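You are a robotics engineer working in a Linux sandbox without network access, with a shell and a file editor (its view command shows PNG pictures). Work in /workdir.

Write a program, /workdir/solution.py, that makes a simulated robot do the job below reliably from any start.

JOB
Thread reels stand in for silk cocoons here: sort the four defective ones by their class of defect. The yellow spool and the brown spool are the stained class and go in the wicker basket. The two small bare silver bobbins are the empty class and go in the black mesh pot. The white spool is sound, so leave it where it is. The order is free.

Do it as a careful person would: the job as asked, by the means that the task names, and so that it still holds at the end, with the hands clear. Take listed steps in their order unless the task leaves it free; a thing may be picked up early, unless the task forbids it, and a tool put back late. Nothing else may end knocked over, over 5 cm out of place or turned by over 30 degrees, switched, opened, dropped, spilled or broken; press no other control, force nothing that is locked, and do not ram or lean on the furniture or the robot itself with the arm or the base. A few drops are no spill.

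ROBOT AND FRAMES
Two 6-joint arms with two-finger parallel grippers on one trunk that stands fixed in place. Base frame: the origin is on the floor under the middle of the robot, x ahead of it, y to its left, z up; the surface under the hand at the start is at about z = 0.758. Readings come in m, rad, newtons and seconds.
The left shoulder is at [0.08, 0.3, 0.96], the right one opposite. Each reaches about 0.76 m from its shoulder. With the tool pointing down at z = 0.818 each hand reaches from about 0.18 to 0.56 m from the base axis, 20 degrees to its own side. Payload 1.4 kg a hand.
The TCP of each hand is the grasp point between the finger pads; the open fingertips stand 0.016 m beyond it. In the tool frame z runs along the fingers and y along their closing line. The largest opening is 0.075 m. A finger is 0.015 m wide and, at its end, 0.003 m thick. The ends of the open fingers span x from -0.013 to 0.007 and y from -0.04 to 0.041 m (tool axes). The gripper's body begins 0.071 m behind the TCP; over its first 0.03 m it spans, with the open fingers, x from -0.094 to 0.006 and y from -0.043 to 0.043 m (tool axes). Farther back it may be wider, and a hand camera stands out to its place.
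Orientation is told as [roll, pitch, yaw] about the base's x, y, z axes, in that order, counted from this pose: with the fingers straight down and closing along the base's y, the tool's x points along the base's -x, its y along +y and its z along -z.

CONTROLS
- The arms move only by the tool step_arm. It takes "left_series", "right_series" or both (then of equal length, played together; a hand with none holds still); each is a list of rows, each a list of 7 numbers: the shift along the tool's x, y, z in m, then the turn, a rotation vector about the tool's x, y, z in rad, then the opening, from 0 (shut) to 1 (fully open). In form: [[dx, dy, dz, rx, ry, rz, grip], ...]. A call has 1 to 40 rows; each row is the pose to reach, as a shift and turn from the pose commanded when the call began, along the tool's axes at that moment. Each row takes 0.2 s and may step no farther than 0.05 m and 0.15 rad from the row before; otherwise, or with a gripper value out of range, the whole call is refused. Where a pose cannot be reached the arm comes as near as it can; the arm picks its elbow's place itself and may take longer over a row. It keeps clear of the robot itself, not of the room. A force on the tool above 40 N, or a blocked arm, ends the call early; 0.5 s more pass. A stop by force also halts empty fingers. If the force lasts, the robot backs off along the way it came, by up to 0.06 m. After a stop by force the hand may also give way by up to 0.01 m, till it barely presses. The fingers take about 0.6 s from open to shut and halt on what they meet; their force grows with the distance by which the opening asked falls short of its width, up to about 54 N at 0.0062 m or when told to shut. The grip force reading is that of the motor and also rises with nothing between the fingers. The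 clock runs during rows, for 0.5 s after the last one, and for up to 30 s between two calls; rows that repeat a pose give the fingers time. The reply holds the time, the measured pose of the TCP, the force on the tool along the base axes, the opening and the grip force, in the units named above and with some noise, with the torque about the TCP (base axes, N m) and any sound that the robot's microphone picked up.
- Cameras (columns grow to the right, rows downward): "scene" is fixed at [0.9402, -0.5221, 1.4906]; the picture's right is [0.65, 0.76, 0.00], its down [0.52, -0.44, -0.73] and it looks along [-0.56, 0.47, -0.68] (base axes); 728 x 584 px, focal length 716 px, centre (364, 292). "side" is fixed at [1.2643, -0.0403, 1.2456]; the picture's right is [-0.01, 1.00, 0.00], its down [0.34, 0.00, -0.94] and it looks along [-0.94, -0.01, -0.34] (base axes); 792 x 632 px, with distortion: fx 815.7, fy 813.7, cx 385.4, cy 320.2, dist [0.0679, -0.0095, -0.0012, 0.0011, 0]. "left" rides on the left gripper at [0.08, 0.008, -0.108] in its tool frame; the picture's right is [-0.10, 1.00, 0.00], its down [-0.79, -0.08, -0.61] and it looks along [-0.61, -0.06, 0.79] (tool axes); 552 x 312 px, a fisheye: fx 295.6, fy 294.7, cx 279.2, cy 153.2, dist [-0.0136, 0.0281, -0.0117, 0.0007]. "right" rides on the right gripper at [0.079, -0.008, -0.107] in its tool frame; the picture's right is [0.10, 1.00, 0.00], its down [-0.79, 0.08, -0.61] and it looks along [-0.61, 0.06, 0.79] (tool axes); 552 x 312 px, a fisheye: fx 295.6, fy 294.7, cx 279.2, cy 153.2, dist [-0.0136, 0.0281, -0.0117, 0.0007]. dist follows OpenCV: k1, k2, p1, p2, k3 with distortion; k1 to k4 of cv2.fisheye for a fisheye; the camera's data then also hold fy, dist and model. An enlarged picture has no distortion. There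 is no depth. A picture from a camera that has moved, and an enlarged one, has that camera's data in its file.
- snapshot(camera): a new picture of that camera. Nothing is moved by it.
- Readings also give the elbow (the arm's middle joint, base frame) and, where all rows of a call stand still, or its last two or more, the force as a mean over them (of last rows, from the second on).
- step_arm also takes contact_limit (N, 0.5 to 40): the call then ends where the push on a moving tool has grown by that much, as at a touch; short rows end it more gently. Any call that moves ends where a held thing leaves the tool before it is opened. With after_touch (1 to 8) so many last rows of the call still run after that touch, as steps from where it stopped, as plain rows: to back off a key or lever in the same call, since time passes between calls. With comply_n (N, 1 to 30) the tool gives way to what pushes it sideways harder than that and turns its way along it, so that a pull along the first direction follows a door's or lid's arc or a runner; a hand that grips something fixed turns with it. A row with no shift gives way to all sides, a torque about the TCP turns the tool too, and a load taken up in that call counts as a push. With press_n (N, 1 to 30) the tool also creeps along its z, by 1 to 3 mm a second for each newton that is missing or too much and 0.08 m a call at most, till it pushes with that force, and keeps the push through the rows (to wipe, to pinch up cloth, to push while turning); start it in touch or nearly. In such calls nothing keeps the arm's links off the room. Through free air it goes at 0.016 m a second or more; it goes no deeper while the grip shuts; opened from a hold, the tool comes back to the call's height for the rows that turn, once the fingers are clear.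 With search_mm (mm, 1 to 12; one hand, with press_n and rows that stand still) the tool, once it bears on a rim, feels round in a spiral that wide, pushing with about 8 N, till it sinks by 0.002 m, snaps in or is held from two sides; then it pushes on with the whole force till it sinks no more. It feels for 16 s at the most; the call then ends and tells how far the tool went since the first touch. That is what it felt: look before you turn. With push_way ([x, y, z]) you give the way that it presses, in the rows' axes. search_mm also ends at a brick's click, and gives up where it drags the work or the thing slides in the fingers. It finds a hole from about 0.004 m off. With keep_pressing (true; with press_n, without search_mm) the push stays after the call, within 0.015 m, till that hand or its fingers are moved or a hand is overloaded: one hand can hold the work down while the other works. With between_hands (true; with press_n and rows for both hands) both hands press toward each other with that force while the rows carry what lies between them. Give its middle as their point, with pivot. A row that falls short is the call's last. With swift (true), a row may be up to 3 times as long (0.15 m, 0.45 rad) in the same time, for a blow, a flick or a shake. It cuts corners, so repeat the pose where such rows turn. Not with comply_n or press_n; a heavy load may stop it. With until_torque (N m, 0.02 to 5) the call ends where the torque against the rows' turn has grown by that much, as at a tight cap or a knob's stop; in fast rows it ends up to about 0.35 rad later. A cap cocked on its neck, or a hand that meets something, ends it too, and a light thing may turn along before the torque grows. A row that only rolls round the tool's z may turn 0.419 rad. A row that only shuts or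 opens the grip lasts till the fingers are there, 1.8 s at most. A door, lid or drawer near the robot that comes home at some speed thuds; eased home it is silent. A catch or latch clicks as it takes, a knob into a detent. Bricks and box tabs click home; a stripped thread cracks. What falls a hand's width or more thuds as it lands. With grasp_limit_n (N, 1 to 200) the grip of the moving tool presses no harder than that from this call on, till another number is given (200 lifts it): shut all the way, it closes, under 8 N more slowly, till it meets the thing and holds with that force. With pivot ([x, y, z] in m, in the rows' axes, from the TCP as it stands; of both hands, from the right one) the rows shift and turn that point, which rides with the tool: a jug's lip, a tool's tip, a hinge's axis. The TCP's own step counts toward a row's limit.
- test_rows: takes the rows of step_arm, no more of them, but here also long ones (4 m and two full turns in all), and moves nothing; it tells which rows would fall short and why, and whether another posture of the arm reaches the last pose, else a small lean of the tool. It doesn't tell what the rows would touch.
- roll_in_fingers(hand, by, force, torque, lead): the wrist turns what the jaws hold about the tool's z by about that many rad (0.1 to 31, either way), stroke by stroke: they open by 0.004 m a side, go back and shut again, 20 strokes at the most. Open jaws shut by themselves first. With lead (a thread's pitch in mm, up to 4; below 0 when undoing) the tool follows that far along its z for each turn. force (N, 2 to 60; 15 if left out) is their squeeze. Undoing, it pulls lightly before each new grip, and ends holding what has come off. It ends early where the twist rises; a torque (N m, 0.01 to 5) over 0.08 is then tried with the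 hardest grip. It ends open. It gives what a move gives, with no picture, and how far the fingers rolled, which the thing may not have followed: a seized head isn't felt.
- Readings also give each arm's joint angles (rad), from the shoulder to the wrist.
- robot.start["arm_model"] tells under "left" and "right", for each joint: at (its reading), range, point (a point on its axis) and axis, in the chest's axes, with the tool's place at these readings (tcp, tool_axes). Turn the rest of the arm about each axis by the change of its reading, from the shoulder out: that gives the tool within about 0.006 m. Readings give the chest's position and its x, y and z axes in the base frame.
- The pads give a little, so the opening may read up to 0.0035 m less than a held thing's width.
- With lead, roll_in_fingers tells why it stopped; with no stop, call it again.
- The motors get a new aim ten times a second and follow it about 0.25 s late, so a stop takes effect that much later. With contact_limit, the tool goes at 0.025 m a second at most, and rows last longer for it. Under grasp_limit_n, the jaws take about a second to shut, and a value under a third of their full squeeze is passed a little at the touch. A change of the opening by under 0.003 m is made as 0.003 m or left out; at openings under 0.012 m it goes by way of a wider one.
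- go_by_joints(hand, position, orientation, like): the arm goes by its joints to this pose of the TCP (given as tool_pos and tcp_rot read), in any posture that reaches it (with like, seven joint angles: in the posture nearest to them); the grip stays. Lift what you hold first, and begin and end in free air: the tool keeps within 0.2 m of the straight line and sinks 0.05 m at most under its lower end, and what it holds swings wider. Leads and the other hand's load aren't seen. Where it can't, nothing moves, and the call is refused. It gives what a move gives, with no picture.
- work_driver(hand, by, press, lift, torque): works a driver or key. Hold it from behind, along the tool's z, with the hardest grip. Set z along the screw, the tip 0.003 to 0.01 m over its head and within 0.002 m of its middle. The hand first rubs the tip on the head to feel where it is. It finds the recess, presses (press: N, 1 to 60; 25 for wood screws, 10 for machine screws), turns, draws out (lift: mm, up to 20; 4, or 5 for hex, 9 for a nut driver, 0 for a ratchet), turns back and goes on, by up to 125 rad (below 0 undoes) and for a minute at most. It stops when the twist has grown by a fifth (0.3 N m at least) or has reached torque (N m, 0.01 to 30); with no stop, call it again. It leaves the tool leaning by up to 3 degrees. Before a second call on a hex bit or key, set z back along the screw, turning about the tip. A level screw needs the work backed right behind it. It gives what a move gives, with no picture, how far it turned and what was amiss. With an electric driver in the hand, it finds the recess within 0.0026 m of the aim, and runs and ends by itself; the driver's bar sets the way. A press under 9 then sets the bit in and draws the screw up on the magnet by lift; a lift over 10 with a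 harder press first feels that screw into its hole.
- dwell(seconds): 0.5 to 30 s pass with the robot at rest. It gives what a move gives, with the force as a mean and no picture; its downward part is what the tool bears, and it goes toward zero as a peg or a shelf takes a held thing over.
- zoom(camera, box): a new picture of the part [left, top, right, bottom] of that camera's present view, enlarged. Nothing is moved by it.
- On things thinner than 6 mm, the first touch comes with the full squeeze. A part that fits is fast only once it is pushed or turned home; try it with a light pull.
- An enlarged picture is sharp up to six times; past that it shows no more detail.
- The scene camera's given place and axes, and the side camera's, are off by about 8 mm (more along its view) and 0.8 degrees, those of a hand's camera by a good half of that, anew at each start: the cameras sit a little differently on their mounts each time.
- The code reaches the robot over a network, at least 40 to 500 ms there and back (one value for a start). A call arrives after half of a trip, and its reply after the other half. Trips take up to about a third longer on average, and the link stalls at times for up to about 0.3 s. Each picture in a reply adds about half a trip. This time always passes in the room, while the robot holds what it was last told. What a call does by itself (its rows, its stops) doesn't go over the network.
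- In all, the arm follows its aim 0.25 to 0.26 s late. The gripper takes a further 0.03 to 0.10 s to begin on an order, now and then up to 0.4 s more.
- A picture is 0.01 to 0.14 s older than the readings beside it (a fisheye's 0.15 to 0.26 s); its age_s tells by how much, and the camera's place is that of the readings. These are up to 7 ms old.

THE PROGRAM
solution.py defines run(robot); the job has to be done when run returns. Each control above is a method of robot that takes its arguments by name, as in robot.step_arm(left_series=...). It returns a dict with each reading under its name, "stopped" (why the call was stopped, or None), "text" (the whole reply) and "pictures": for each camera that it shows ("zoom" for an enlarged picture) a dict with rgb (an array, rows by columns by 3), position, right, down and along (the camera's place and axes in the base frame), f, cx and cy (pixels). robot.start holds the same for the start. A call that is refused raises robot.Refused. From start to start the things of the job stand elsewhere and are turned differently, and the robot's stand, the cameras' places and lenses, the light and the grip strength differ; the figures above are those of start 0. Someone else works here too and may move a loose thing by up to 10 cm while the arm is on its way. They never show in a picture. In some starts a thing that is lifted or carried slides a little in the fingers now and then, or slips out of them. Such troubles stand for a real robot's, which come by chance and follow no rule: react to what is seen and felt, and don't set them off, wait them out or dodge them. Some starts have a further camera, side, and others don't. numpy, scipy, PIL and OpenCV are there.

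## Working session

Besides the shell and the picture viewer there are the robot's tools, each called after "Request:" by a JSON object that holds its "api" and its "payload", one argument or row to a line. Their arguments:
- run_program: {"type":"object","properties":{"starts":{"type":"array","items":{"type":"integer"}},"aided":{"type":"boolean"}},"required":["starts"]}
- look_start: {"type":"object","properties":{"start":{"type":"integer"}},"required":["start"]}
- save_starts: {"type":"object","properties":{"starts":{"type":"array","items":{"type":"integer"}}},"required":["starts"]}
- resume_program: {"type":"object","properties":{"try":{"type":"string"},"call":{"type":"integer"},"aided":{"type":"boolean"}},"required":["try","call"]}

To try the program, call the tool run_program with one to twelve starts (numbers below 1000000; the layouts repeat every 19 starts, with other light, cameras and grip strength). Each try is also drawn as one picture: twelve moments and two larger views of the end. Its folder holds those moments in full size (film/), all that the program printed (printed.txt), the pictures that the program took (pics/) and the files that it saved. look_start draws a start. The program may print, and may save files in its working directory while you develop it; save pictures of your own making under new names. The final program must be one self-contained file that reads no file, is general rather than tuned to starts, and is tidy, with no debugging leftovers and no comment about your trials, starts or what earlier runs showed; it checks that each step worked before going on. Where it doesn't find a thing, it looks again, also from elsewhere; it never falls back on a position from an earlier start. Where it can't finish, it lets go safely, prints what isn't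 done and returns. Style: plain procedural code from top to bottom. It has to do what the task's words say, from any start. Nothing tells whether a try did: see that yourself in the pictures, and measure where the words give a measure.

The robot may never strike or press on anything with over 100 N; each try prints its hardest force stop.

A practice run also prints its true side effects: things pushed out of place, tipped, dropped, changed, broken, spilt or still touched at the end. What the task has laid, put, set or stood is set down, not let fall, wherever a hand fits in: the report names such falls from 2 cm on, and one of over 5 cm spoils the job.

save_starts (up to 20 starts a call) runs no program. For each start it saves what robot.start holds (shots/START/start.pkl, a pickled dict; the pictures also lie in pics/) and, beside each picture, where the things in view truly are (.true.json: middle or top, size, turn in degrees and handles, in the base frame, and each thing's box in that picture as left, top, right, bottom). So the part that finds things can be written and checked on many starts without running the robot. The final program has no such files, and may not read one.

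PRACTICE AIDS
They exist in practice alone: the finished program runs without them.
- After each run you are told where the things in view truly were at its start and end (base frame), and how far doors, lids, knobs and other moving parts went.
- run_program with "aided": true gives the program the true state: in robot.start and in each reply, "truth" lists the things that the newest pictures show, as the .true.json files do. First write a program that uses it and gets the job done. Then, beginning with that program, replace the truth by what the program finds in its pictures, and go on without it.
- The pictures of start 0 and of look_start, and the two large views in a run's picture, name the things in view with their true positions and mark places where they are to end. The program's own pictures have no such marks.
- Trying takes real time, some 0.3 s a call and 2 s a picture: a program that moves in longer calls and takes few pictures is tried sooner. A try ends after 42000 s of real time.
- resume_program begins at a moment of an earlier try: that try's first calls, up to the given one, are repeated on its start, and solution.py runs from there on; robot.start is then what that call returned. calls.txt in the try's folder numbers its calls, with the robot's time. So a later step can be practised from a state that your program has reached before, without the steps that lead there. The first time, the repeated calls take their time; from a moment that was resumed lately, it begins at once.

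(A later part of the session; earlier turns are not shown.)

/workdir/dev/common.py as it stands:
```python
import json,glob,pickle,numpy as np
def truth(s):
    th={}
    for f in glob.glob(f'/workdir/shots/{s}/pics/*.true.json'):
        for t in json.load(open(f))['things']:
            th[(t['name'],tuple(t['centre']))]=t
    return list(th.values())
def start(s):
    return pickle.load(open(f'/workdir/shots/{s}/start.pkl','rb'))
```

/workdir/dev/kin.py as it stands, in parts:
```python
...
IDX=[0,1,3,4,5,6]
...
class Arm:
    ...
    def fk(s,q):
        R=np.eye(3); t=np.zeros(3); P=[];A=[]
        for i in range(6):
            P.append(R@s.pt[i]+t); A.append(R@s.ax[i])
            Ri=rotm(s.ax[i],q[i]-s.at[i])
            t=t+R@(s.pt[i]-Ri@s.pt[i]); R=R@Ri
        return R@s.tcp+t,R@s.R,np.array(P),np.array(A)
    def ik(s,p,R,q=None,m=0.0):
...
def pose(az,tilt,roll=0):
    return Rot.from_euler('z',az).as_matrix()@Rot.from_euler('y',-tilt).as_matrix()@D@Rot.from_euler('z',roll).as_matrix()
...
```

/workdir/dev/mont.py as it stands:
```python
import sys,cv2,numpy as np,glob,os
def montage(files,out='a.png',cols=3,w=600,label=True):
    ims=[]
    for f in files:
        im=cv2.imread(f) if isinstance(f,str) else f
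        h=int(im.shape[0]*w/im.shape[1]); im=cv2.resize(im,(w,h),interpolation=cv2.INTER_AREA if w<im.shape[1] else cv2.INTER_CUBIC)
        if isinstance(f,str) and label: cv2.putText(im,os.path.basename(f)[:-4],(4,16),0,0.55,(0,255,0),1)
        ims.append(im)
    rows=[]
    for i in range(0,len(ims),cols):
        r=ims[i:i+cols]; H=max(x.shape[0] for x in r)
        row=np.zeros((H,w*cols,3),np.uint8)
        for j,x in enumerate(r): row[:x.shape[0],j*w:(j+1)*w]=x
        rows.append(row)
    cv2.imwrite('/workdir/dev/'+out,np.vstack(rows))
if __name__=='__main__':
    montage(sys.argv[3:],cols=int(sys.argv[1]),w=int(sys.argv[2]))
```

View /workdir/dev/a.png

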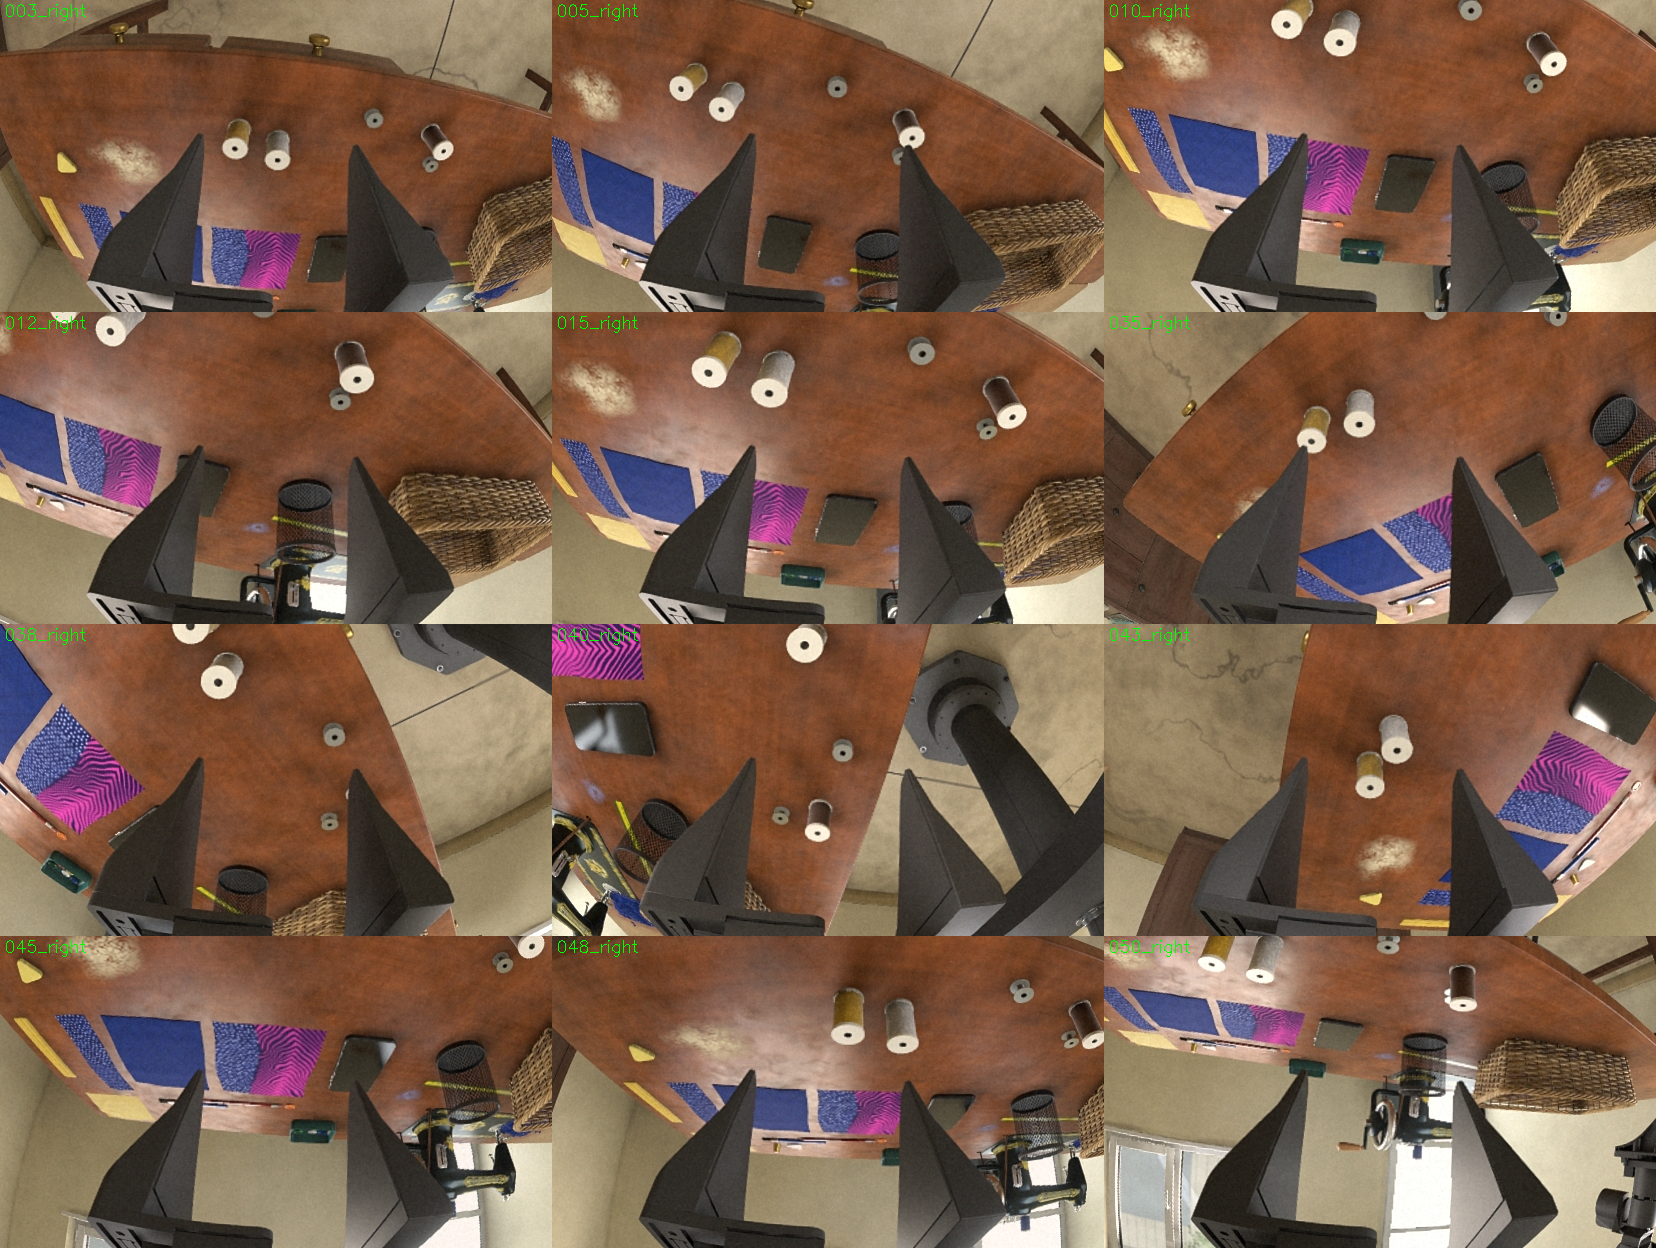

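```bash
cd /workdir/dev; cat > cam.py <<'EOF'
import numpy as np, cv2
def axes(c): 
    M=np.array([c['right'],c['down'],c['along']]).T; u,_,vt=np.linalg.svd(M); return u@vt
def proj_cam(c,X):
    X=np.asarray(X,float); x,y,z=X[...,0],X[...,1],X[...,2]
    d=c.get('dist'); m=c.get('model')
    if m=='fisheye':
        r=np.hypot(x,y)+1e-12; t=np.arctan2(r,z); t2=t*t
        s=t*(1+t2*(d[0]+t2*(d[1]+t2*(d[2]+t2*d[3]))))/r; u,v=x*s,y*s
    else:
        z=np.maximum(z,1e-6); u,v=x/z,y/z
        if m=='radial':
            r2=u*u+v*v; k=1+r2*(d[0]+r2*(d[1]+r2*d[4]))
            u,v=u*k+2*d[2]*u*v+d[3]*(r2+2*u*u), v*k+d[2]*(r2+2*v*v)+2*d[3]*u*v
    return np.stack([c['f']*u+c['cx'],c.get('fy',c['f'])*v+c['cy']],-1)
def proj(c,P): return proj_cam(c,(np.asarray(P)-c['position'])@axes(c))
def ray_cam(c,uv):
    uv=np.asarray(uv,float); u=(uv[...,0]-c['cx'])/c['f']; v=(uv[...,1]-c['cy'])/c.get('fy',c['f'])
    if c.get('model')=='fisheye':
        d=c['dist']; r=np.hypot(u,v)+1e-12; t=r.copy()
        for _ in range(8):
            t2=t*t; t=r/(1+t2*(d[0]+t2*(d[1]+t2*(d[2]+t2*d[3]))))
        return np.stack([u/r*np.sin(t),v/r*np.sin(t),np.cos(t)],-1)
    X=np.stack([u,v,np.ones_like(u)],-1); return X/np.linalg.norm(X,axis=-1,keepdims=True)
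EOF
cat > calib1.py <<'EOF'
import pickle,sys,itertools
from cam import *; from kin import *
from scipy.optimize import least_squares
from scipy import ndimage as ni
def holes(im):
    f=im.astype(np.float32)+8; L=np.log(f.mean(2)); ch=(f[...,0]-f[...,2])/f.sum(2)
    out=[]
    for s in (1.2,1.8,2.6):
        d=ni.gaussian_filter(L,s*2)-ni.gaussian_filter(L,s)
        for v,u in zip(*np.nonzero((d==ni.maximum_filter(d,5))&(d>0.06))):
            if not(6<u<546 and 6<v<306): continue
            a=np.linspace(0,2*np.pi,16,endpoint=False); R=2.6*s
            l=ni.map_coordinates(L,[v+R*np.sin(a)*.85,u+R*np.cos(a)],order=1); c=ni.map_coordinates(ch,[v+R*np.sin(a)*.85,u+R*np.cos(a)],order=1)
            sc=np.sort(l)[1]-L[v,u]
            if sc>0.35 and abs(np.median(c))<0.1:
                du=(d[v,u+1]-d[v,u-1])/2/(2*d[v,u]-d[v,u+1]-d[v,u-1]); dv=(d[v+1,u]-d[v-1,u])/2/(2*d[v,u]-d[v+1,u]-d[v-1,u])
                out.append((sc,u+du,v+dv))
    out.sort(reverse=True); res=[]
    for o in out:
        if all(np.hypot(o[1]-r[0],o[2]-r[1])>5 for r in res): res.append(o[1:])
    return np.array(res).reshape(-1,2)
def data(s):
    log=pickle.load(open(f'../runs/004_start{s}/log.pkl','rb'))
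    tops=np.array([[*t['centre'][:2],t['foot_top_z'][1]-0.0003] for t in truth(s) if 'spool' in t['name'] or 'bobbin' in t['name']])
    obs=[]
    for k,r in log:
        if k in('move','start'): last=r
        if k=='move': continue
        c=r['pictures']['right']; H=holes(c['rgb']); Xc=(tops-c['position'])@axes(c); 
        best=None
        for i in range(len(tops)):
            for h in H:
                a=Xc[i]/np.linalg.norm(Xc[i]); b=ray_cam(c,h); w=np.cross(a,b)
                if np.linalg.norm(w)>0.2 or a@b<0: continue
                uv=proj_cam(c,Xc@Rot.from_rotvec(w).as_matrix().T); dd=np.linalg.norm(uv[:,None]-H[None],axis=2)
                cost=np.minimum(dd.min(1),18).sum()+10*np.linalg.norm(w)
                if best is None or cost<best[0]: best=(cost,[(j,dd[j].argmin()) for j in range(len(tops)) if dd[j].min()<18])
        if best and len(best[1])>=2:
            obs.append((c,np.array(last['right_joint angles'])[IDX],np.array([tops[j] for j,_ in best[1]]),np.array([H[h] for _,h in best[1]]),last))
    return log[0][1],obs
if __name__=='__main__':
  np.set_printoptions(precision=3,suppress=True,linewidth=170)
  for s in (12,18,13):
    st,obs=data(s); arm=Arm(st['arm_model']['right'])
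    for mode in ('mount','joints+mount'):
      def campose(x,c,q):
        p0,R0,_,_=arm.fk(q); dq=x[:6] if mode!='mount' else np.zeros(6)
        p1,R1,_,_=arm.fk(q+dq)
        C=p1+R1@R0.T@(c['position']-p0); A=R1@R0.T@axes(c)
        return C+A@x[6:9],A@Rot.from_rotvec(x[9:12]).as_matrix()
      def res(x):
        o=[]
        for c,q,P,uv,_ in obs:
            C,A=campose(x,c,q); o.append((proj_cam(c,(P-C)@A)-uv).ravel())
        return np.concatenate(o+[x[:6]/0.05,x[6:9]/0.005,x[9:12]/(0.1 if mode=='mount' else 0.01)])
      r=least_squares(res,np.zeros(12),loss='soft_l1'); e=r.fun[:-12]
      print(s,mode,len(obs),'med',np.median(np.abs(e)).round(2),'p90',np.percentile(np.abs(e),90).round(2),'dq',np.degrees(r.x[:6]),'t mm',r.x[6:9]*1000,'rot',np.degrees(r.x[9:]))
    i=0
    for c,q,P,uv,_ in obs:
        n=len(P); ee=e[i:i+2*n].reshape(-1,2); i+=2*n
        p0,R0,_,_=arm.fk(q); p1,R1,_,_=arm.fk(q+r.x[:6])
        if s==18: print(n,ee.mean(0).round(1),ee.std(0).round(1),'tcp err',(p1-p0)*1000,np.degrees(Rot.from_matrix(R1@R0.T).as_rotvec()))
EOF
python3 calib1.py
```

```text
12 mount 21 med 0.79 p90 3.15 dq [0. 0. 0. 0. 0. 0.] t mm [ 1.786 -4.905 -4.362] rot [-1.775  0.511  1.271]
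12 joints+mount 21 med 0.45 p90 1.56 dq [ 0.382  0.297 -0.707 -0.102  0.171  0.732] t mm [-1.806 -7.721 -6.394] rot [-1.483  0.939  0.933]
18 mount 22 med 1.1 p90 4.27 dq [0. 0. 0. 0. 0. 0.] t mm [  2.179 -13.135  -6.126] rot [ 0.929  0.108 -1.486]
18 joints+mount 22 med 0.59 p90 2.53 dq [-0.098  1.673  0.032  0.186  0.107 -1.192] t mm [ 1.657  1.424 -7.352] rot [ 1.151  0.058 -0.128]
5 [0.3 1.2] [0.2 0.3] tcp err [-3.284 -1.784 -9.191] [-0.083  1.898  1.095]
5 [0.4 0.3] [0.3 0.4] tcp err [-1.17  -1.839 -9.863] [-0.099  1.898  1.094]
4 [-3.5 -0.1] [0.7 0.1] tcp err [ -0.752  -2.174 -11.15 ] [-0.566  1.805  1.094]
4 [-0.3  0.8] [0.4 0.3] tcp err [ -0.522  -2.093 -11.257] [-0.543  1.816  1.092]
5 [ 1.7 -1. ] [0.1 0.2] tcp err [ -1.222  -2.139 -12.887] [-0.578  1.841  1.033]
3 [-4.7 -0.5] [0.5 0.4] tcp err [ -1.489  -2.632 -13.181] [-1.021  1.65   1.013]
5 [-0.1  0.3] [0.5 0.2] tcp err [ -2.629  -2.32  -12.554] [-0.653  1.835  1.019]
5 [ 0.6 -0.5] [0.5 0.3] tcp err [ -2.213  -2.241 -12.459] [-0.64   1.832  1.018]
5 [0.6 0.3] [0.5 0.4] tcp err [ -2.33   -2.255 -12.633] [-0.661  1.831  1.007]
5 [0.4 1. ] [0.4 0.4] tcp err [ -2.604  -2.294 -12.764] [-0.645  1.832  1.014]
5 [-0.5  0.8] [0.4 0.3] tcp err [ -2.738  -2.307 -12.624] [-0.632  1.833  1.02 ]
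5 [1.1 0.3] [0.7 0.3] tcp err [ -2.712  -2.248 -12.474] [-0.608  1.842  1.018]
5 [-2.1 -0. ] [0.4 0.2] tcp err [ -2.69   -2.274 -12.507] [-0.629  1.836  1.016]
5 [-2.2  0.1] [0.4 0.2] tcp err [ -2.588  -2.346 -12.505] [-0.681  1.817  1.017]
5 [0.7 0.6] [0.6 0.3] tcp err [ -2.58   -2.313 -12.558] [-0.666  1.825  1.014]
2 [ 0.1 -0.8] [0.3 0.4] tcp err [ -2.507  -1.856 -12.532] [-0.299  1.871  1.076]
3 [-0.3 -0.6] [0.7 1.3] tcp err [ -1.639  -2.069 -12.243] [-0.501  1.836  1.086]
4 [ 0.4 -0.9] [0.3 1.1] tcp err [ -1.13   -1.485 -12.28 ] [-0.614  1.817  1.079]
2 [-1.2 -1.8] [0.  0.7] tcp err [ -3.058  -1.295 -12.632] [-0.236  1.88   1.08 ]
2 [0.6 0. ] [0.2 0. ] tcp err [ -1.434  -2.058 -14.048] [-0.638  1.899  0.91 ]
5 [ 1.4 -1.4] [1.8 0.6] tcp err [ -3.032  -1.528 -11.333] [-0.407  1.957  0.904]
5 [-4.3 -4.1] [5.7 2.1] tcp err [ -1.231  -2.259 -10.35 ] [-1.405  1.562  0.669]
13 mount 21 med 1.02 p90 7.17 dq [0. 0. 0. 0. 0. 0.] t mm [14.61   4.436 -2.263] rot [-2.806 -1.957  1.75 ]
13 joints+mount 21 med 0.54 p90 2.1 dq [ 0.28  -0.448 -0.523 -0.577  0.528  2.766] t mm [ 7.377 -4.559 -3.811] rot [-2.301  0.133  0.108]
```

```bash
cd /workdir/dev; cat > fr.py <<'EOF'
import pickle
from kin import *
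np.set_printoptions(precision=1,suppress=True,linewidth=170)
A=[(0.42,-0.3,0.95,0),(0.45,-0.2,0.95,0),(0.45,-0.25,1.02,0),(0.52,-0.25,0.95,0.3),(0.5,-0.15,0.92,0.3),(0.5,-0.25,0.9,0.3),(0.5,-0.25,0.92,0.3),(0.5,-0.25,0.9,0.3),
              (0.51,-0.25,0.9,0.3),(0.5,-0.25,0.9,0.3),(0.5,-0.26,0.9,0.3),(0.5,-0.25,0.9,0.3),(0.5,-0.24,0.9,0.3),(0.5,-0.25,0.9,0.3),
              (0.5,-0.25,0.92,0.1,0.8),(0.5,-0.25,0.92,0.1,-0.8),(0.5,-0.25,0.92,0.1,-1.5),(0.5,-0.25,0.92,0.1,1.5),(0.55,-0.3,0.95,0.5),(0.45,-0.35,0.9,0.5),(0.4,-0.2,0.93,0.8)]
for s in (12,):
    log=pickle.load(open(f'../runs/004_start{s}/log.pkl','rb')); st=log[0][1]; arm=Arm(st['arm_model']['right'])
    mv=[r for k,r in log if k=='move']
    def cur(r): return np.array(r['right_tool_pos']), Rot.from_euler('xyz',r['right_tcp_rot']).as_matrix()@D
    cp,cR=cur(mv[4]); prev=mv[4]
    for a,r in zip(A[4:],mv[5:]):
        p0,R0=cur(prev); p=np.array(a[:3]); R=pose(np.arctan2(a[1]+.3,a[0]-.06),a[3],a[4] if len(a)>4 else 0)
        cp=cp+cR@R0.T@(p-p0); cR=cR@R0.T@R
        q=np.array(r['right_joint angles'])[IDX]; qp=np.array(prev['right_joint angles'])[IDX]
        qc,e=arm.ik(cp,cR,q); pf,Rf,_,_=arm.fk(q); pr,Rr=cur(r)
        print('fk-read',(pf-pr)*1e3,'dq',np.round((q-qp)*1e3).astype(int),'lag',np.round((qc-q)*1e3).astype(int),'F',r['right_mean force'])
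        prev=r
EOF
python3 fr.py
```

```text
fk-read [ 0.2 -0.1  0.4] dq [221   4  84 -96   0   0] lag [  3  21  13 -13   4  -2] F [-2.23, -0.85, 0.87]
fk-read [-0.3  0.  -0.3] dq [-207  -35  230 -153    7    0] lag [ -3 -11  15  -6   4  -4] F [7.95, 1.14, 0.29]
fk-read [-0.2 -0.1 -0.2] dq [ -7 -44 -54  82   0  -5] lag [ -2 -10  12  -8   0  -1] F [2.21, 0.61, -1.96]
fk-read [-0.2  0.  -0.4] dq [  0   0  54 -72  -1   0] lag [ -1   0  19 -13  -1   2] F [4.24, 0.92, 1.76]
fk-read [-0.5  0.5 -0.2] dq [  0  26 -28   7   0   5] lag [-2 25 -8 -3 -3  0] F [-5.89, -0.46, -0.74]
fk-read [-0.2 -0.3  0.1] dq [  0  -2  25 -10  -2   0] lag [ 0 11  4 -5 -4 -1] F [5.17, 0.47, 0.91]
fk-read [-0.3  0.1 -0.3] dq [-18  -1   7  -2   0   0] lag [-4 -7 14 -7 -3 -1] F [5.89, 1.06, 0.18]
fk-read [-0.  -0.1  0.3] dq [ 11 -18  10   3  -4   0] lag [ 5 -1  7 -9  0 -2] F [0.79, -0.45, -1.08]
fk-read [ 0.  -0.  -0.3] dq [ 31   2 -12  -3   2  -2] lag [ 4  7  5 -6  2 -2] F [-6.1, -1.41, -2.35]
fk-read [ 0.4  0.  -0.2] dq [-16   0  -2   2   0  -2] lag [-3 11 12 -8  3 -1] F [-1.59, 0.5, -0.59]
fk-read [ 0.3 -0.6  0.2] dq [ -75  157 -325  371    7  728] lag [-3 20 -1  1 -8  4] F [-8.75, 0.02, -2.26]
fk-read [-0.2  0.4  0.1] dq [  128    37   -36    23    -9 -1449] lag [  4  -9  20 -12   2  -6] F [8.32, 1.03, 1.89]
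fk-read [-0.1  0.3  0.2] dq [  40 -163  251 -110    9 -678] lag [ 6  0 11 -8  5 -6] F [8.12, 1.3, 0.97]
fk-read [-0.1  0.2 -0.1] dq [-192   11   -9    2  -10 2790] lag [-3 -1  7 -5 -1  3] F [6.81, 1.18, 0.97]
fk-read [-0.3  0.5 -0.7] dq [  -19   -42   -24  -328    10 -1377] lag [ -5 -12  24 -15  -4  -8] F [5.45, 0.41, 0.69]
fk-read [0.3 0.1 0.3] dq [-136 -346  684 -346  -10  -22] lag [  0  -8  25 -16   0   0] F [5.19, -0.25, 0.35]
fk-read [ 0.3 -0.4  0.3] dq [ 425 -399  431 -335    3   12] lag [  0   0  14 -10   5   3] F [3.84, 0.64, 1.35]
```

```bash
cd /workdir; cat > dev/explib.py <<'EOF'
import numpy as np, pickle, time, cv2
from scipy.spatial.transform import Rotation as Rot
D=np.diag([-1.,1,-1])
def pose(az,tilt,roll=0):
    return Rot.from_euler('z',az).as_matrix()@Rot.from_euler('y',-tilt).as_matrix()@D@Rot.from_euler('z',roll).as_matrix()
def axes(c):
    M=np.array([c['right'],c['down'],c['along']]).T; u,_,vt=np.linalg.svd(M); return u@vt
def proj(c,P):
    X=(np.asarray(P)-c['position'])@axes(c); x,y,z=X[...,0],X[...,1],X[...,2]
    d=c.get('dist'); m=c.get('model')
    if m=='fisheye':
        r=np.hypot(x,y)+1e-12; t=np.arctan2(r,z); t2=t*t
        s=t*(1+t2*(d[0]+t2*(d[1]+t2*(d[2]+t2*d[3]))))/r; u,v=x*s,y*s
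    else: u,v=x/z,y/z
    return np.stack([c['f']*u+c['cx'],c.get('fy',c['f'])*v+c['cy']],-1)
class X:
    def __init__(s,robot):
        s.robot=robot; s.r=robot.start; s.log=[('start',robot.start)]; s.cmd={h:s.cur(h) for h in('left','right')}; s.f=open('log.txt','w')
    def say(s,*a): print(*a,file=s.f,flush=True)
    def cur(s,h): return np.array(s.r[h+'_tool_pos']), Rot.from_euler('xyz',s.r[h+'_tcp_rot']).as_matrix()@D
    def move(s,h,p,R,g,step=0.03,hold=1,**kw):
        p0,R0=s.cmd[h]; p=np.array(p,float); d=R0.T@(p-p0); w=Rot.from_matrix(R0.T@R).as_rotvec()
        n=int(min(38,max(1,np.linalg.norm(d)/step+1,np.linalg.norm(w)/0.12+1)))
        rows=[[*(d*(i+1)/n),*(w*(i+1)/n),g] for i in range(n)]
        rows+= [rows[-1]]*hold
        r=s.robot.step_arm(**{h+'_series':[[float(v) for v in x] for x in rows]},**kw); s.r=r; s.log.append(('move',r))
        p1,R1=s.cur(h); s.cmd[h]=(p,R)
        if r['stopped'] or np.linalg.norm(p1-p)>0.025: s.cmd[h]=(p1,R1)
        s.say('t',r['t'],'at',np.round(p1,4),'err',np.round((p1-p)*1e3,1),np.round(Rot.from_matrix(R1@R.T).as_rotvec(),3),'F',r[h+'_force'],'w',r[h+'_grip_width'],r[h+'_gripper_force'],r['stopped'])
        return r
    def snap(s,c):
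        r=s.robot.snapshot(camera=c); s.log.append(('snap',r)); return r['pictures'][c]
    def zoom(s,c,b,tag=None):
        r=s.robot.zoom(camera=c,box=[float(v) for v in b]); r['tag']=(c,tag); s.log.append(('zoom',r)); return r['pictures']['zoom']
    def done(s): pickle.dump(s.log,open('log.pkl','wb'))
EOF
cat dev/explib.py - > solution.py <<'EOF'
def run(robot):
    x=X(robot); T=robot.start['truth']
    if 'side' in robot.start['pictures'] and abs(T[0]['centre'][0]-0.433)<0.002:
        c=robot.start['pictures']['side']
        p=np.array([0.45,-0.15,0.96]); x.move('right',[0.4,-0.3,0.93],pose(0,0),1)
        v=p-c['position']; v/=np.linalg.norm(v); z=np.array([0,0,-1.]); z-=v*(z@v); z/=np.linalg.norm(z)
        for R,g in [(np.array([v,np.cross(z,v),z]).T,1),(np.array([v,np.cross(z,v),z]).T,0.3),(np.array([np.cross(v,z),v,z]).T,0.3),(np.array([np.cross(v,z),v,z]).T,0.0)]:
            p=np.array([0.38,-0.15,0.9]); x.move('right',p,R,g,hold=4); u=proj(c,p+[0,0,0.06])
            x.zoom('side',[u[0]-125,u[1]-100,u[0]+125,u[1]+100],'hand')
        x.done(); return
    p,R=x.cur('right'); x.move('right',p+[0,0,0.04],R,1)
    seen=set()
    for t in T:
        if not('bobbin' in t['name'] or 'yellow thread' in t['name'] or 'brown' in t['name']) or tuple(t['centre']) in seen: continue
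        seen.add(tuple(t['centre']))
        top=np.array([*t['centre'][:2],t['foot_top_z'][1]]); d=top[:2]-[0.06,-0.3]; az=np.arctan2(d[1],d[0]); r=np.linalg.norm(d)
        tilt=np.radians(np.clip((r-0.45)/0.0043,5,30)); R=pose(az,tilt)
        p=top.copy(); p[2]=0.9; p[:2]-=0.02*d/r
        x.move('right',p,R,0.7)
        for dz in (0.0,-0.04):
            if dz: x.move('right',p+[0,0,dz],R,0.7)
            c=x.snap('right'); u=proj(c,top); h=60
            u=np.clip(u,h,[552-h,312-h])
            x.zoom('right',[u[0]-h,u[1]-h,u[0]+h,u[1]+h],(t['name'],top))
        x.zoom('right',[190,70,370,190],'tips')
        x.move('right',p+[0,0,0.02],R,0.7)
    x.done()
EOF
python3 -m py_compile solution.py && echo ok
```

```text
ok
```

Request:
{"api": "run_program", "payload": {
  "starts": [0,16,9,11],
  "aided": true
}}

```text
start 0: the program ran to its end; ended at 13 s after 9 calls; force stops 0; side effects: none; picture: runs/005_start0/film.png
truly, at the start (base frame, m): empty bobbin middle [0.433, -0.227, 0.764], turned 173.0 degrees; pen pot middle [0.646, -0.04, 0.807], turned -83.0 degrees; empty bobbin middle [0.506, -0.164, 0.764], turned 158.0 degrees; brown thread spool middle [0.413, -0.154, 0.779], turned 133.0 degrees; finished-work basket middle [0.602, 0.174, 0.808], turned -176.0 degrees; yellow thread spool middle [0.386, -0.376, 0.779], turned 166.0 degrees; white thread spool middle [0.572, -0.332, 0.779], turned -136.0 degrees; middle table drawer middle [0.461, -0.25, 0.666], slid to 0.0 (shut 0.0, open 0.24); right table drawer middle [0.461, -0.53, 0.666], slid to 0.0 (shut 0.0, open 0.24); cut ankara piece middle [0.713, -0.307, 0.758], its own corners [[0.613, -0.232, 0.758], [0.614, -0.379, 0.758], [0.81, -0.379, 0.758],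 [0.809, -0.231, 0.759]], 100% lying open; mobile phone middle [0.685, -0.165, 0.762], turned -86.0 degrees; yellow marking chalk middle [0.517, -0.628, 0.761], turned -140.0 degrees; quilted lining piece middle [0.712, -0.476, 0.759], its own corners [[0.616, -0.396, 0.758], [0.608, -0.544, 0.758], [0.806, -0.555, 0.759], [0.813, -0.406, 0.759]], 100% lying open; phone pouch middle [0.795, 0.409, 0.765], its own corners [[0.637, 0.444, 0.759], [0.637, 0.35, 0.759], [0.908, 0.343, 0.761], [0.927, 0.474, 0.764]], 100% lying open
truly, at the end (base frame, m): empty bobbin middle [0.433, -0.227, 0.764], turned 173.0 degrees; pen pot middle [0.646, -0.04, 0.807], turned -83.0 degrees; empty bobbin middle [0.506, -0.164, 0.764], turned 158.0 degrees; brown thread spool middle [0.413, -0.154, 0.779], turned 133.0 degrees; finished-work basket middle [0.602, 0.174, 0.808], turned -176.0 degrees; yellow thread spool middle [0.386, -0.376, 0.779], turned 166.0 degrees; white thread spool middle [0.572, -0.332, 0.779], turned -136.0 degrees; middle table drawer middle [0.461, -0.25, 0.666], slid to 0.0 (shut 0.0, open 0.24); mobile phone middle [0.685, -0.165, 0.762], turned -86.0 degrees; cut ankara piece middle [0.713, -0.307, 0.758], its own corners [[0.613, -0.232, 0.758], [0.614, -0.379, 0.758], [0.81, -0.379, 0.758], [0.809, -0.231, 0.759]], 100% lying open; phone pouch middle [0.795, 0.409, 0.765], its own corners [[0.637, 0.444, 0.759], [0.637, 0.35, 0.759], [0.908, 0.343, 0.761], [0.927, 0.474, 0.764]], 100% lying open
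truly, parts that move: middle table drawer slides from 0 (shut) to 240 (open) mm: 0 at the start, 0 to 0 on the way, 0 at the end; right table drawer slides from 0 (shut) to 240 (open) mm: 0 at the start, 0 to 0 on the way, 0 at the end

start 16: the program ran to its end; ended at 41 s after 33 calls; force stops 0; side effects: none; picture: runs/005_start16/film.png
truly, at the start (base frame, m): empty bobbin middle [0.568, -0.198, 0.764], turned -59.0 degrees; pen pot middle [0.734, -0.029, 0.807], turned 86.0 degrees; empty bobbin middle [0.542, -0.131, 0.764], turned -90.0 degrees; brown thread spool middle [0.587, -0.035, 0.779], turned -12.0 degrees; finished-work basket middle [0.653, 0.22, 0.808], turned -161.0 degrees; yellow thread spool middle [0.473, -0.379, 0.779], turned 40.0 degrees; white thread spool middle [0.625, -0.222, 0.779], turned -170.0 degrees; middle table drawer middle [0.561, -0.25, 0.666], slid to 0.0 (shut 0.0, open 0.24); right table drawer middle [0.561, -0.53, 0.666], slid to 0.0 (shut 0.0, open 0.24); yellow marking chalk middle [0.617, -0.628, 0.761], turned -140.0 degrees; mobile phone middle [0.785, -0.165, 0.762], turned -86.0 degrees; cut ankara piece middle [0.813, -0.307, 0.758], its own corners [[0.713, -0.232, 0.758], [0.714, -0.379, 0.758], [0.91, -0.379, 0.758], [0.909, -0.231, 0.759]], 100% lying open
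truly, at the end (base frame, m): empty bobbin middle [0.568, -0.198, 0.764], turned -59.0 degrees; pen pot middle [0.734, -0.029, 0.807], turned 86.0 degrees; empty bobbin middle [0.542, -0.131, 0.764], turned -90.0 degrees; brown thread spool middle [0.587, -0.035, 0.779], turned -12.0 degrees; finished-work basket middle [0.653, 0.22, 0.808], turned -161.0 degrees; yellow thread spool middle [0.473, -0.379, 0.779], turned 40.0 degrees; white thread spool middle [0.625, -0.222, 0.779], turned -170.0 degrees; middle table drawer middle [0.561, -0.25, 0.666], slid to 0.0 (shut 0.0, open 0.24); right table drawer middle [0.561, -0.53, 0.666], slid to 0.0 (shut 0.0, open 0.24); yellow marking chalk middle [0.617, -0.628, 0.761], turned -140.0 degrees; cut ankara piece middle [0.813, -0.307, 0.758], its own corners [[0.713, -0.232, 0.758], [0.714, -0.379, 0.758], [0.91, -0.379, 0.758], [0.909, -0.231, 0.759]], 100% lying open; quilted lining piece middle [0.812, -0.476, 0.759], its own corners [[0.716, -0.396, 0.758], [0.708, -0.544, 0.758], [0.906, -0.555, 0.759], [0.913, -0.406, 0.759]], 100% lying open; mobile phone middle [0.785, -0.165, 0.762], turned -86.0 degrees
truly, parts that move: middle table drawer slides from 0 (shut) to 240 (open) mm: 0 at the start, 0 to 0 on the way, 0 at the end; right table drawer slides from 0 (shut) to 240 (open) mm: 0 at the start, 0 to 0 on the way, 0 at the end; hand crank turns from 0 (shut) to 360 (open) degrees: -0 at the start, -0 to -0 on the way, -0 at the end; hand wheel turns from 0 (shut) to 360 (open) degrees: -0 at the start, -0 to -0 on the way, -0 at the end; winder spindle turns from 0 (shut) to 360 (open) degrees: 0 at the start, 0 to 0 on the way, 0 at the end; stitch length lever turns from 30 (shut) to -28 (open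) degrees: 22 at the start, 22 to 22 on the way, 22 at the end

start 9: the program ran to its end; ended at 22 s after 33 calls; force stops 0; side effects: none; picture: runs/005_start9/film.png
truly, at the start (base frame, m): empty bobbin middle [0.548, -0.103, 0.764], turned 3.0 degrees; pen pot middle [0.694, -0.014, 0.807], turned -143.0 degrees; empty bobbin middle [0.467, -0.264, 0.764], turned 99.0 degrees; brown thread spool middle [0.545, -0.165, 0.779], turned 131.0 degrees; finished-work basket middle [0.587, 0.255, 0.808], turned 135.0 degrees; yellow thread spool middle [0.596, -0.323, 0.779], turned 166.0 degrees; white thread spool middle [0.581, -0.274, 0.779], turned 26.0 degrees; middle table drawer middle [0.511, -0.25, 0.666], slid to 0.0 (shut 0.0, open 0.24); right table drawer middle [0.511, -0.53, 0.666], slid to 0.0 (shut 0.0, open 0.24); yellow marking chalk middle [0.567, -0.628, 0.761], turned -140.0 degrees; mobile phone middle [0.735, -0.165, 0.762], turned -86.0 degrees; cut ankara piece middle [0.763, -0.307, 0.758], its own corners [[0.663, -0.232, 0.758], [0.664, -0.379, 0.758], [0.86, -0.379, 0.758], [0.859, -0.231, 0.759]], 100% lying open; quilted lining piece middle [0.762, -0.476, 0.759], its own corners [[0.666, -0.396, 0.758], [0.658, -0.544, 0.758], [0.856, -0.555, 0.759], [0.863, -0.406, 0.759]], 100% lying open
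truly, at the end (base frame, m): empty bobbin middle [0.548, -0.103, 0.764], turned 3.0 degrees; pen pot middle [0.694, -0.014, 0.807], turned -143.0 degrees; empty bobbin middle [0.467, -0.264, 0.764], turned 99.0 degrees; brown thread spool middle [0.545, -0.165, 0.779], turned 131.0 degrees; finished-work basket middle [0.587, 0.255, 0.808], turned 135.0 degrees; yellow thread spool middle [0.596, -0.323, 0.779], turned 166.0 degrees; white thread spool middle [0.581, -0.274, 0.779], turned 26.0 degrees; cut ankara piece middle [0.763, -0.307, 0.758], its own corners [[0.663, -0.232, 0.758], [0.664, -0.379, 0.758], [0.86, -0.379, 0.758], [0.859, -0.231, 0.759]], 100% lying open; middle table drawer middle [0.511, -0.25, 0.666], slid to 0.0 (shut 0.0, open 0.24); mobile phone middle [0.735, -0.165, 0.762], turned -86.0 degrees; quilted lining piece middle [0.762, -0.476, 0.759], its own corners [[0.666, -0.396, 0.758], [0.658, -0.544, 0.758], [0.856, -0.555, 0.759], [0.863, -0.406, 0.759]], 100% lying open; right table drawer middle [0.511, -0.53, 0.666], slid to 0.0 (shut 0.0, open 0.24); yellow marking chalk middle [0.567, -0.628, 0.761], turned -140.0 degrees; pencil middle [0.905, -0.35, 0.762], turned -87.0 degrees; stray button middle [0.905, -0.25, 0.76], turned -80.0 degrees; dotted strap strip middle [0.779, -0.607, 0.758], its own corners [[0.658, -0.574, 0.758], [0.658, -0.634, 0.759], [0.899, -0.634, 0.758], [0.9, -0.575, 0.758]], 100% lying open
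truly, parts that move: middle table drawer slides from 0 (shut) to 240 (open) mm: 0 at the start, 0 to 0 on the way, 0 at the end; right table drawer slides from 0 (shut) to 240 (open) mm: 0 at the start, 0 to 0 on the way, 0 at the end; stitch length lever turns from 30 (shut) to -28 (open) degrees: 22 at the start, 22 to 22 on the way, 22 at the end; hand crank turns from 0 (shut) to 360 (open) degrees: -0 at the start, -0 to -0 on the way, -0 at the end; hand wheel turns from 0 (shut) to 360 (open) degrees: -0 at the start, -0 to -0 on the way, -0 at the end

start 11: the program ran to its end; ended at 24 s after 33 calls; force stops 0; side effects: none; picture: runs/005_start11/film.png
truly, at the start (base frame, m): empty bobbin middle [0.46, -0.185, 0.764], turned -27.0 degrees; pen pot middle [0.735, -0.016, 0.807], turned 13.0 degrees; empty bobbin middle [0.459, -0.136, 0.764], turned 46.0 degrees; brown thread spool middle [0.574, -0.047, 0.779], turned 135.0 degrees; finished-work basket middle [0.588, 0.336, 0.808], turned 109.0 degrees; yellow thread spool middle [0.572, -0.211, 0.779], turned 88.0 degrees; white thread spool middle [0.556, -0.133, 0.779], turned 179.0 degrees; middle table drawer middle [0.561, -0.25, 0.666], slid to 0.0 (shut 0.0, open 0.24); right table drawer middle [0.561, -0.53, 0.666], slid to 0.0 (shut 0.0, open 0.24); yellow marking chalk middle [0.617, -0.628, 0.761], turned -140.0 degrees; mobile phone middle [0.785, -0.165, 0.762], turned -86.0 degrees; cut ankara piece middle [0.813, -0.307, 0.758], its own corners [[0.713, -0.232, 0.758], [0.714, -0.379, 0.758], [0.91, -0.379, 0.758], [0.909, -0.231, 0.759]], 100% lying open
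truly, at the end (base frame, m): empty bobbin middle [0.46, -0.185, 0.764], turned -27.0 degrees; pen pot middle [0.735, -0.016, 0.807], turned 13.0 degrees; empty bobbin middle [0.459, -0.136, 0.764], turned 46.0 degrees; brown thread spool middle [0.574, -0.047, 0.779], turned 135.0 degrees; finished-work basket middle [0.588, 0.336, 0.808], turned 109.0 degrees; yellow thread spool middle [0.572, -0.211, 0.779], turned 88.0 degrees; white thread spool middle [0.556, -0.133, 0.779], turned 179.0 degrees; middle table drawer middle [0.561, -0.25, 0.666], slid to 0.0 (shut 0.0, open 0.24); mobile phone middle [0.785, -0.165, 0.762], turned -86.0 degrees; cut ankara piece middle [0.813, -0.307, 0.758], its own corners [[0.713, -0.232, 0.758], [0.714, -0.379, 0.758], [0.91, -0.379, 0.758], [0.909, -0.231, 0.759]], 100% lying open; quilted lining piece middle [0.812, -0.476, 0.759], its own corners [[0.716, -0.396, 0.758], [0.708, -0.544, 0.758], [0.906, -0.555, 0.759], [0.913, -0.406, 0.759]], 100% lying open; right table drawer middle [0.561, -0.53, 0.666], slid to 0.0 (shut 0.0, open 0.24); yellow marking chalk middle [0.617, -0.628, 0.761], turned -140.0 degrees
truly, parts that move: middle table drawer slides from 0 (shut) to 240 (open) mm: 0 at the start, 0 to 0 on the way, 0 at the end; right table drawer slides from 0 (shut) to 240 (open) mm: 0 at the start, 0 to 0 on the way, 0 at the end; stitch length lever turns from 30 (shut) to -28 (open) degrees: 22 at the start, 22 to 22 on the way, 22 at the end; hand crank turns from 0 (shut) to 360 (open) degrees: -0 at the start, -0 to -0 on the way, -0 at the end
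```

```bash
cd /workdir/dev; cat > geo.py <<'EOF'
import pickle
from explib import *
from mont import montage
log=pickle.load(open('../runs/005_start0/log.pkl','rb')); ims=[]
for k,r in log:
    if k=='move': last=r
    if k=='zoom':
        c=r['pictures']['zoom']; im=c['rgb'][...,::-1].copy()
        p=np.array(last['right_tool_pos']); R=Rot.from_euler('xyz',last['right_tcp_rot']).as_matrix()@D
        ax=1 if len(ims)<2 else 0
        for a in range(-12,13,2):
            for z in range(-18,3,2):
                v=np.zeros(3); v[ax]=a/100; v[2]=z/100; u=proj(c,p+R@v)
                cv2.drawMarker(im,tuple(np.round(u).astype(int)),(0,0,255) if a==0 or z==0 else (0,255,0),cv2.MARKER_CROSS,7,1)
        ims.append(im)
montage(ims,cols=2,w=792)
fs=[]
import glob
for s in (16,9,11): fs+=sorted(glob.glob(f'../runs/005_start{s}/pics/*zoom.png'))
montage(fs,'b.png',cols=9,w=200)
EOF
python3 geo.py
```

```text
(no output)
```

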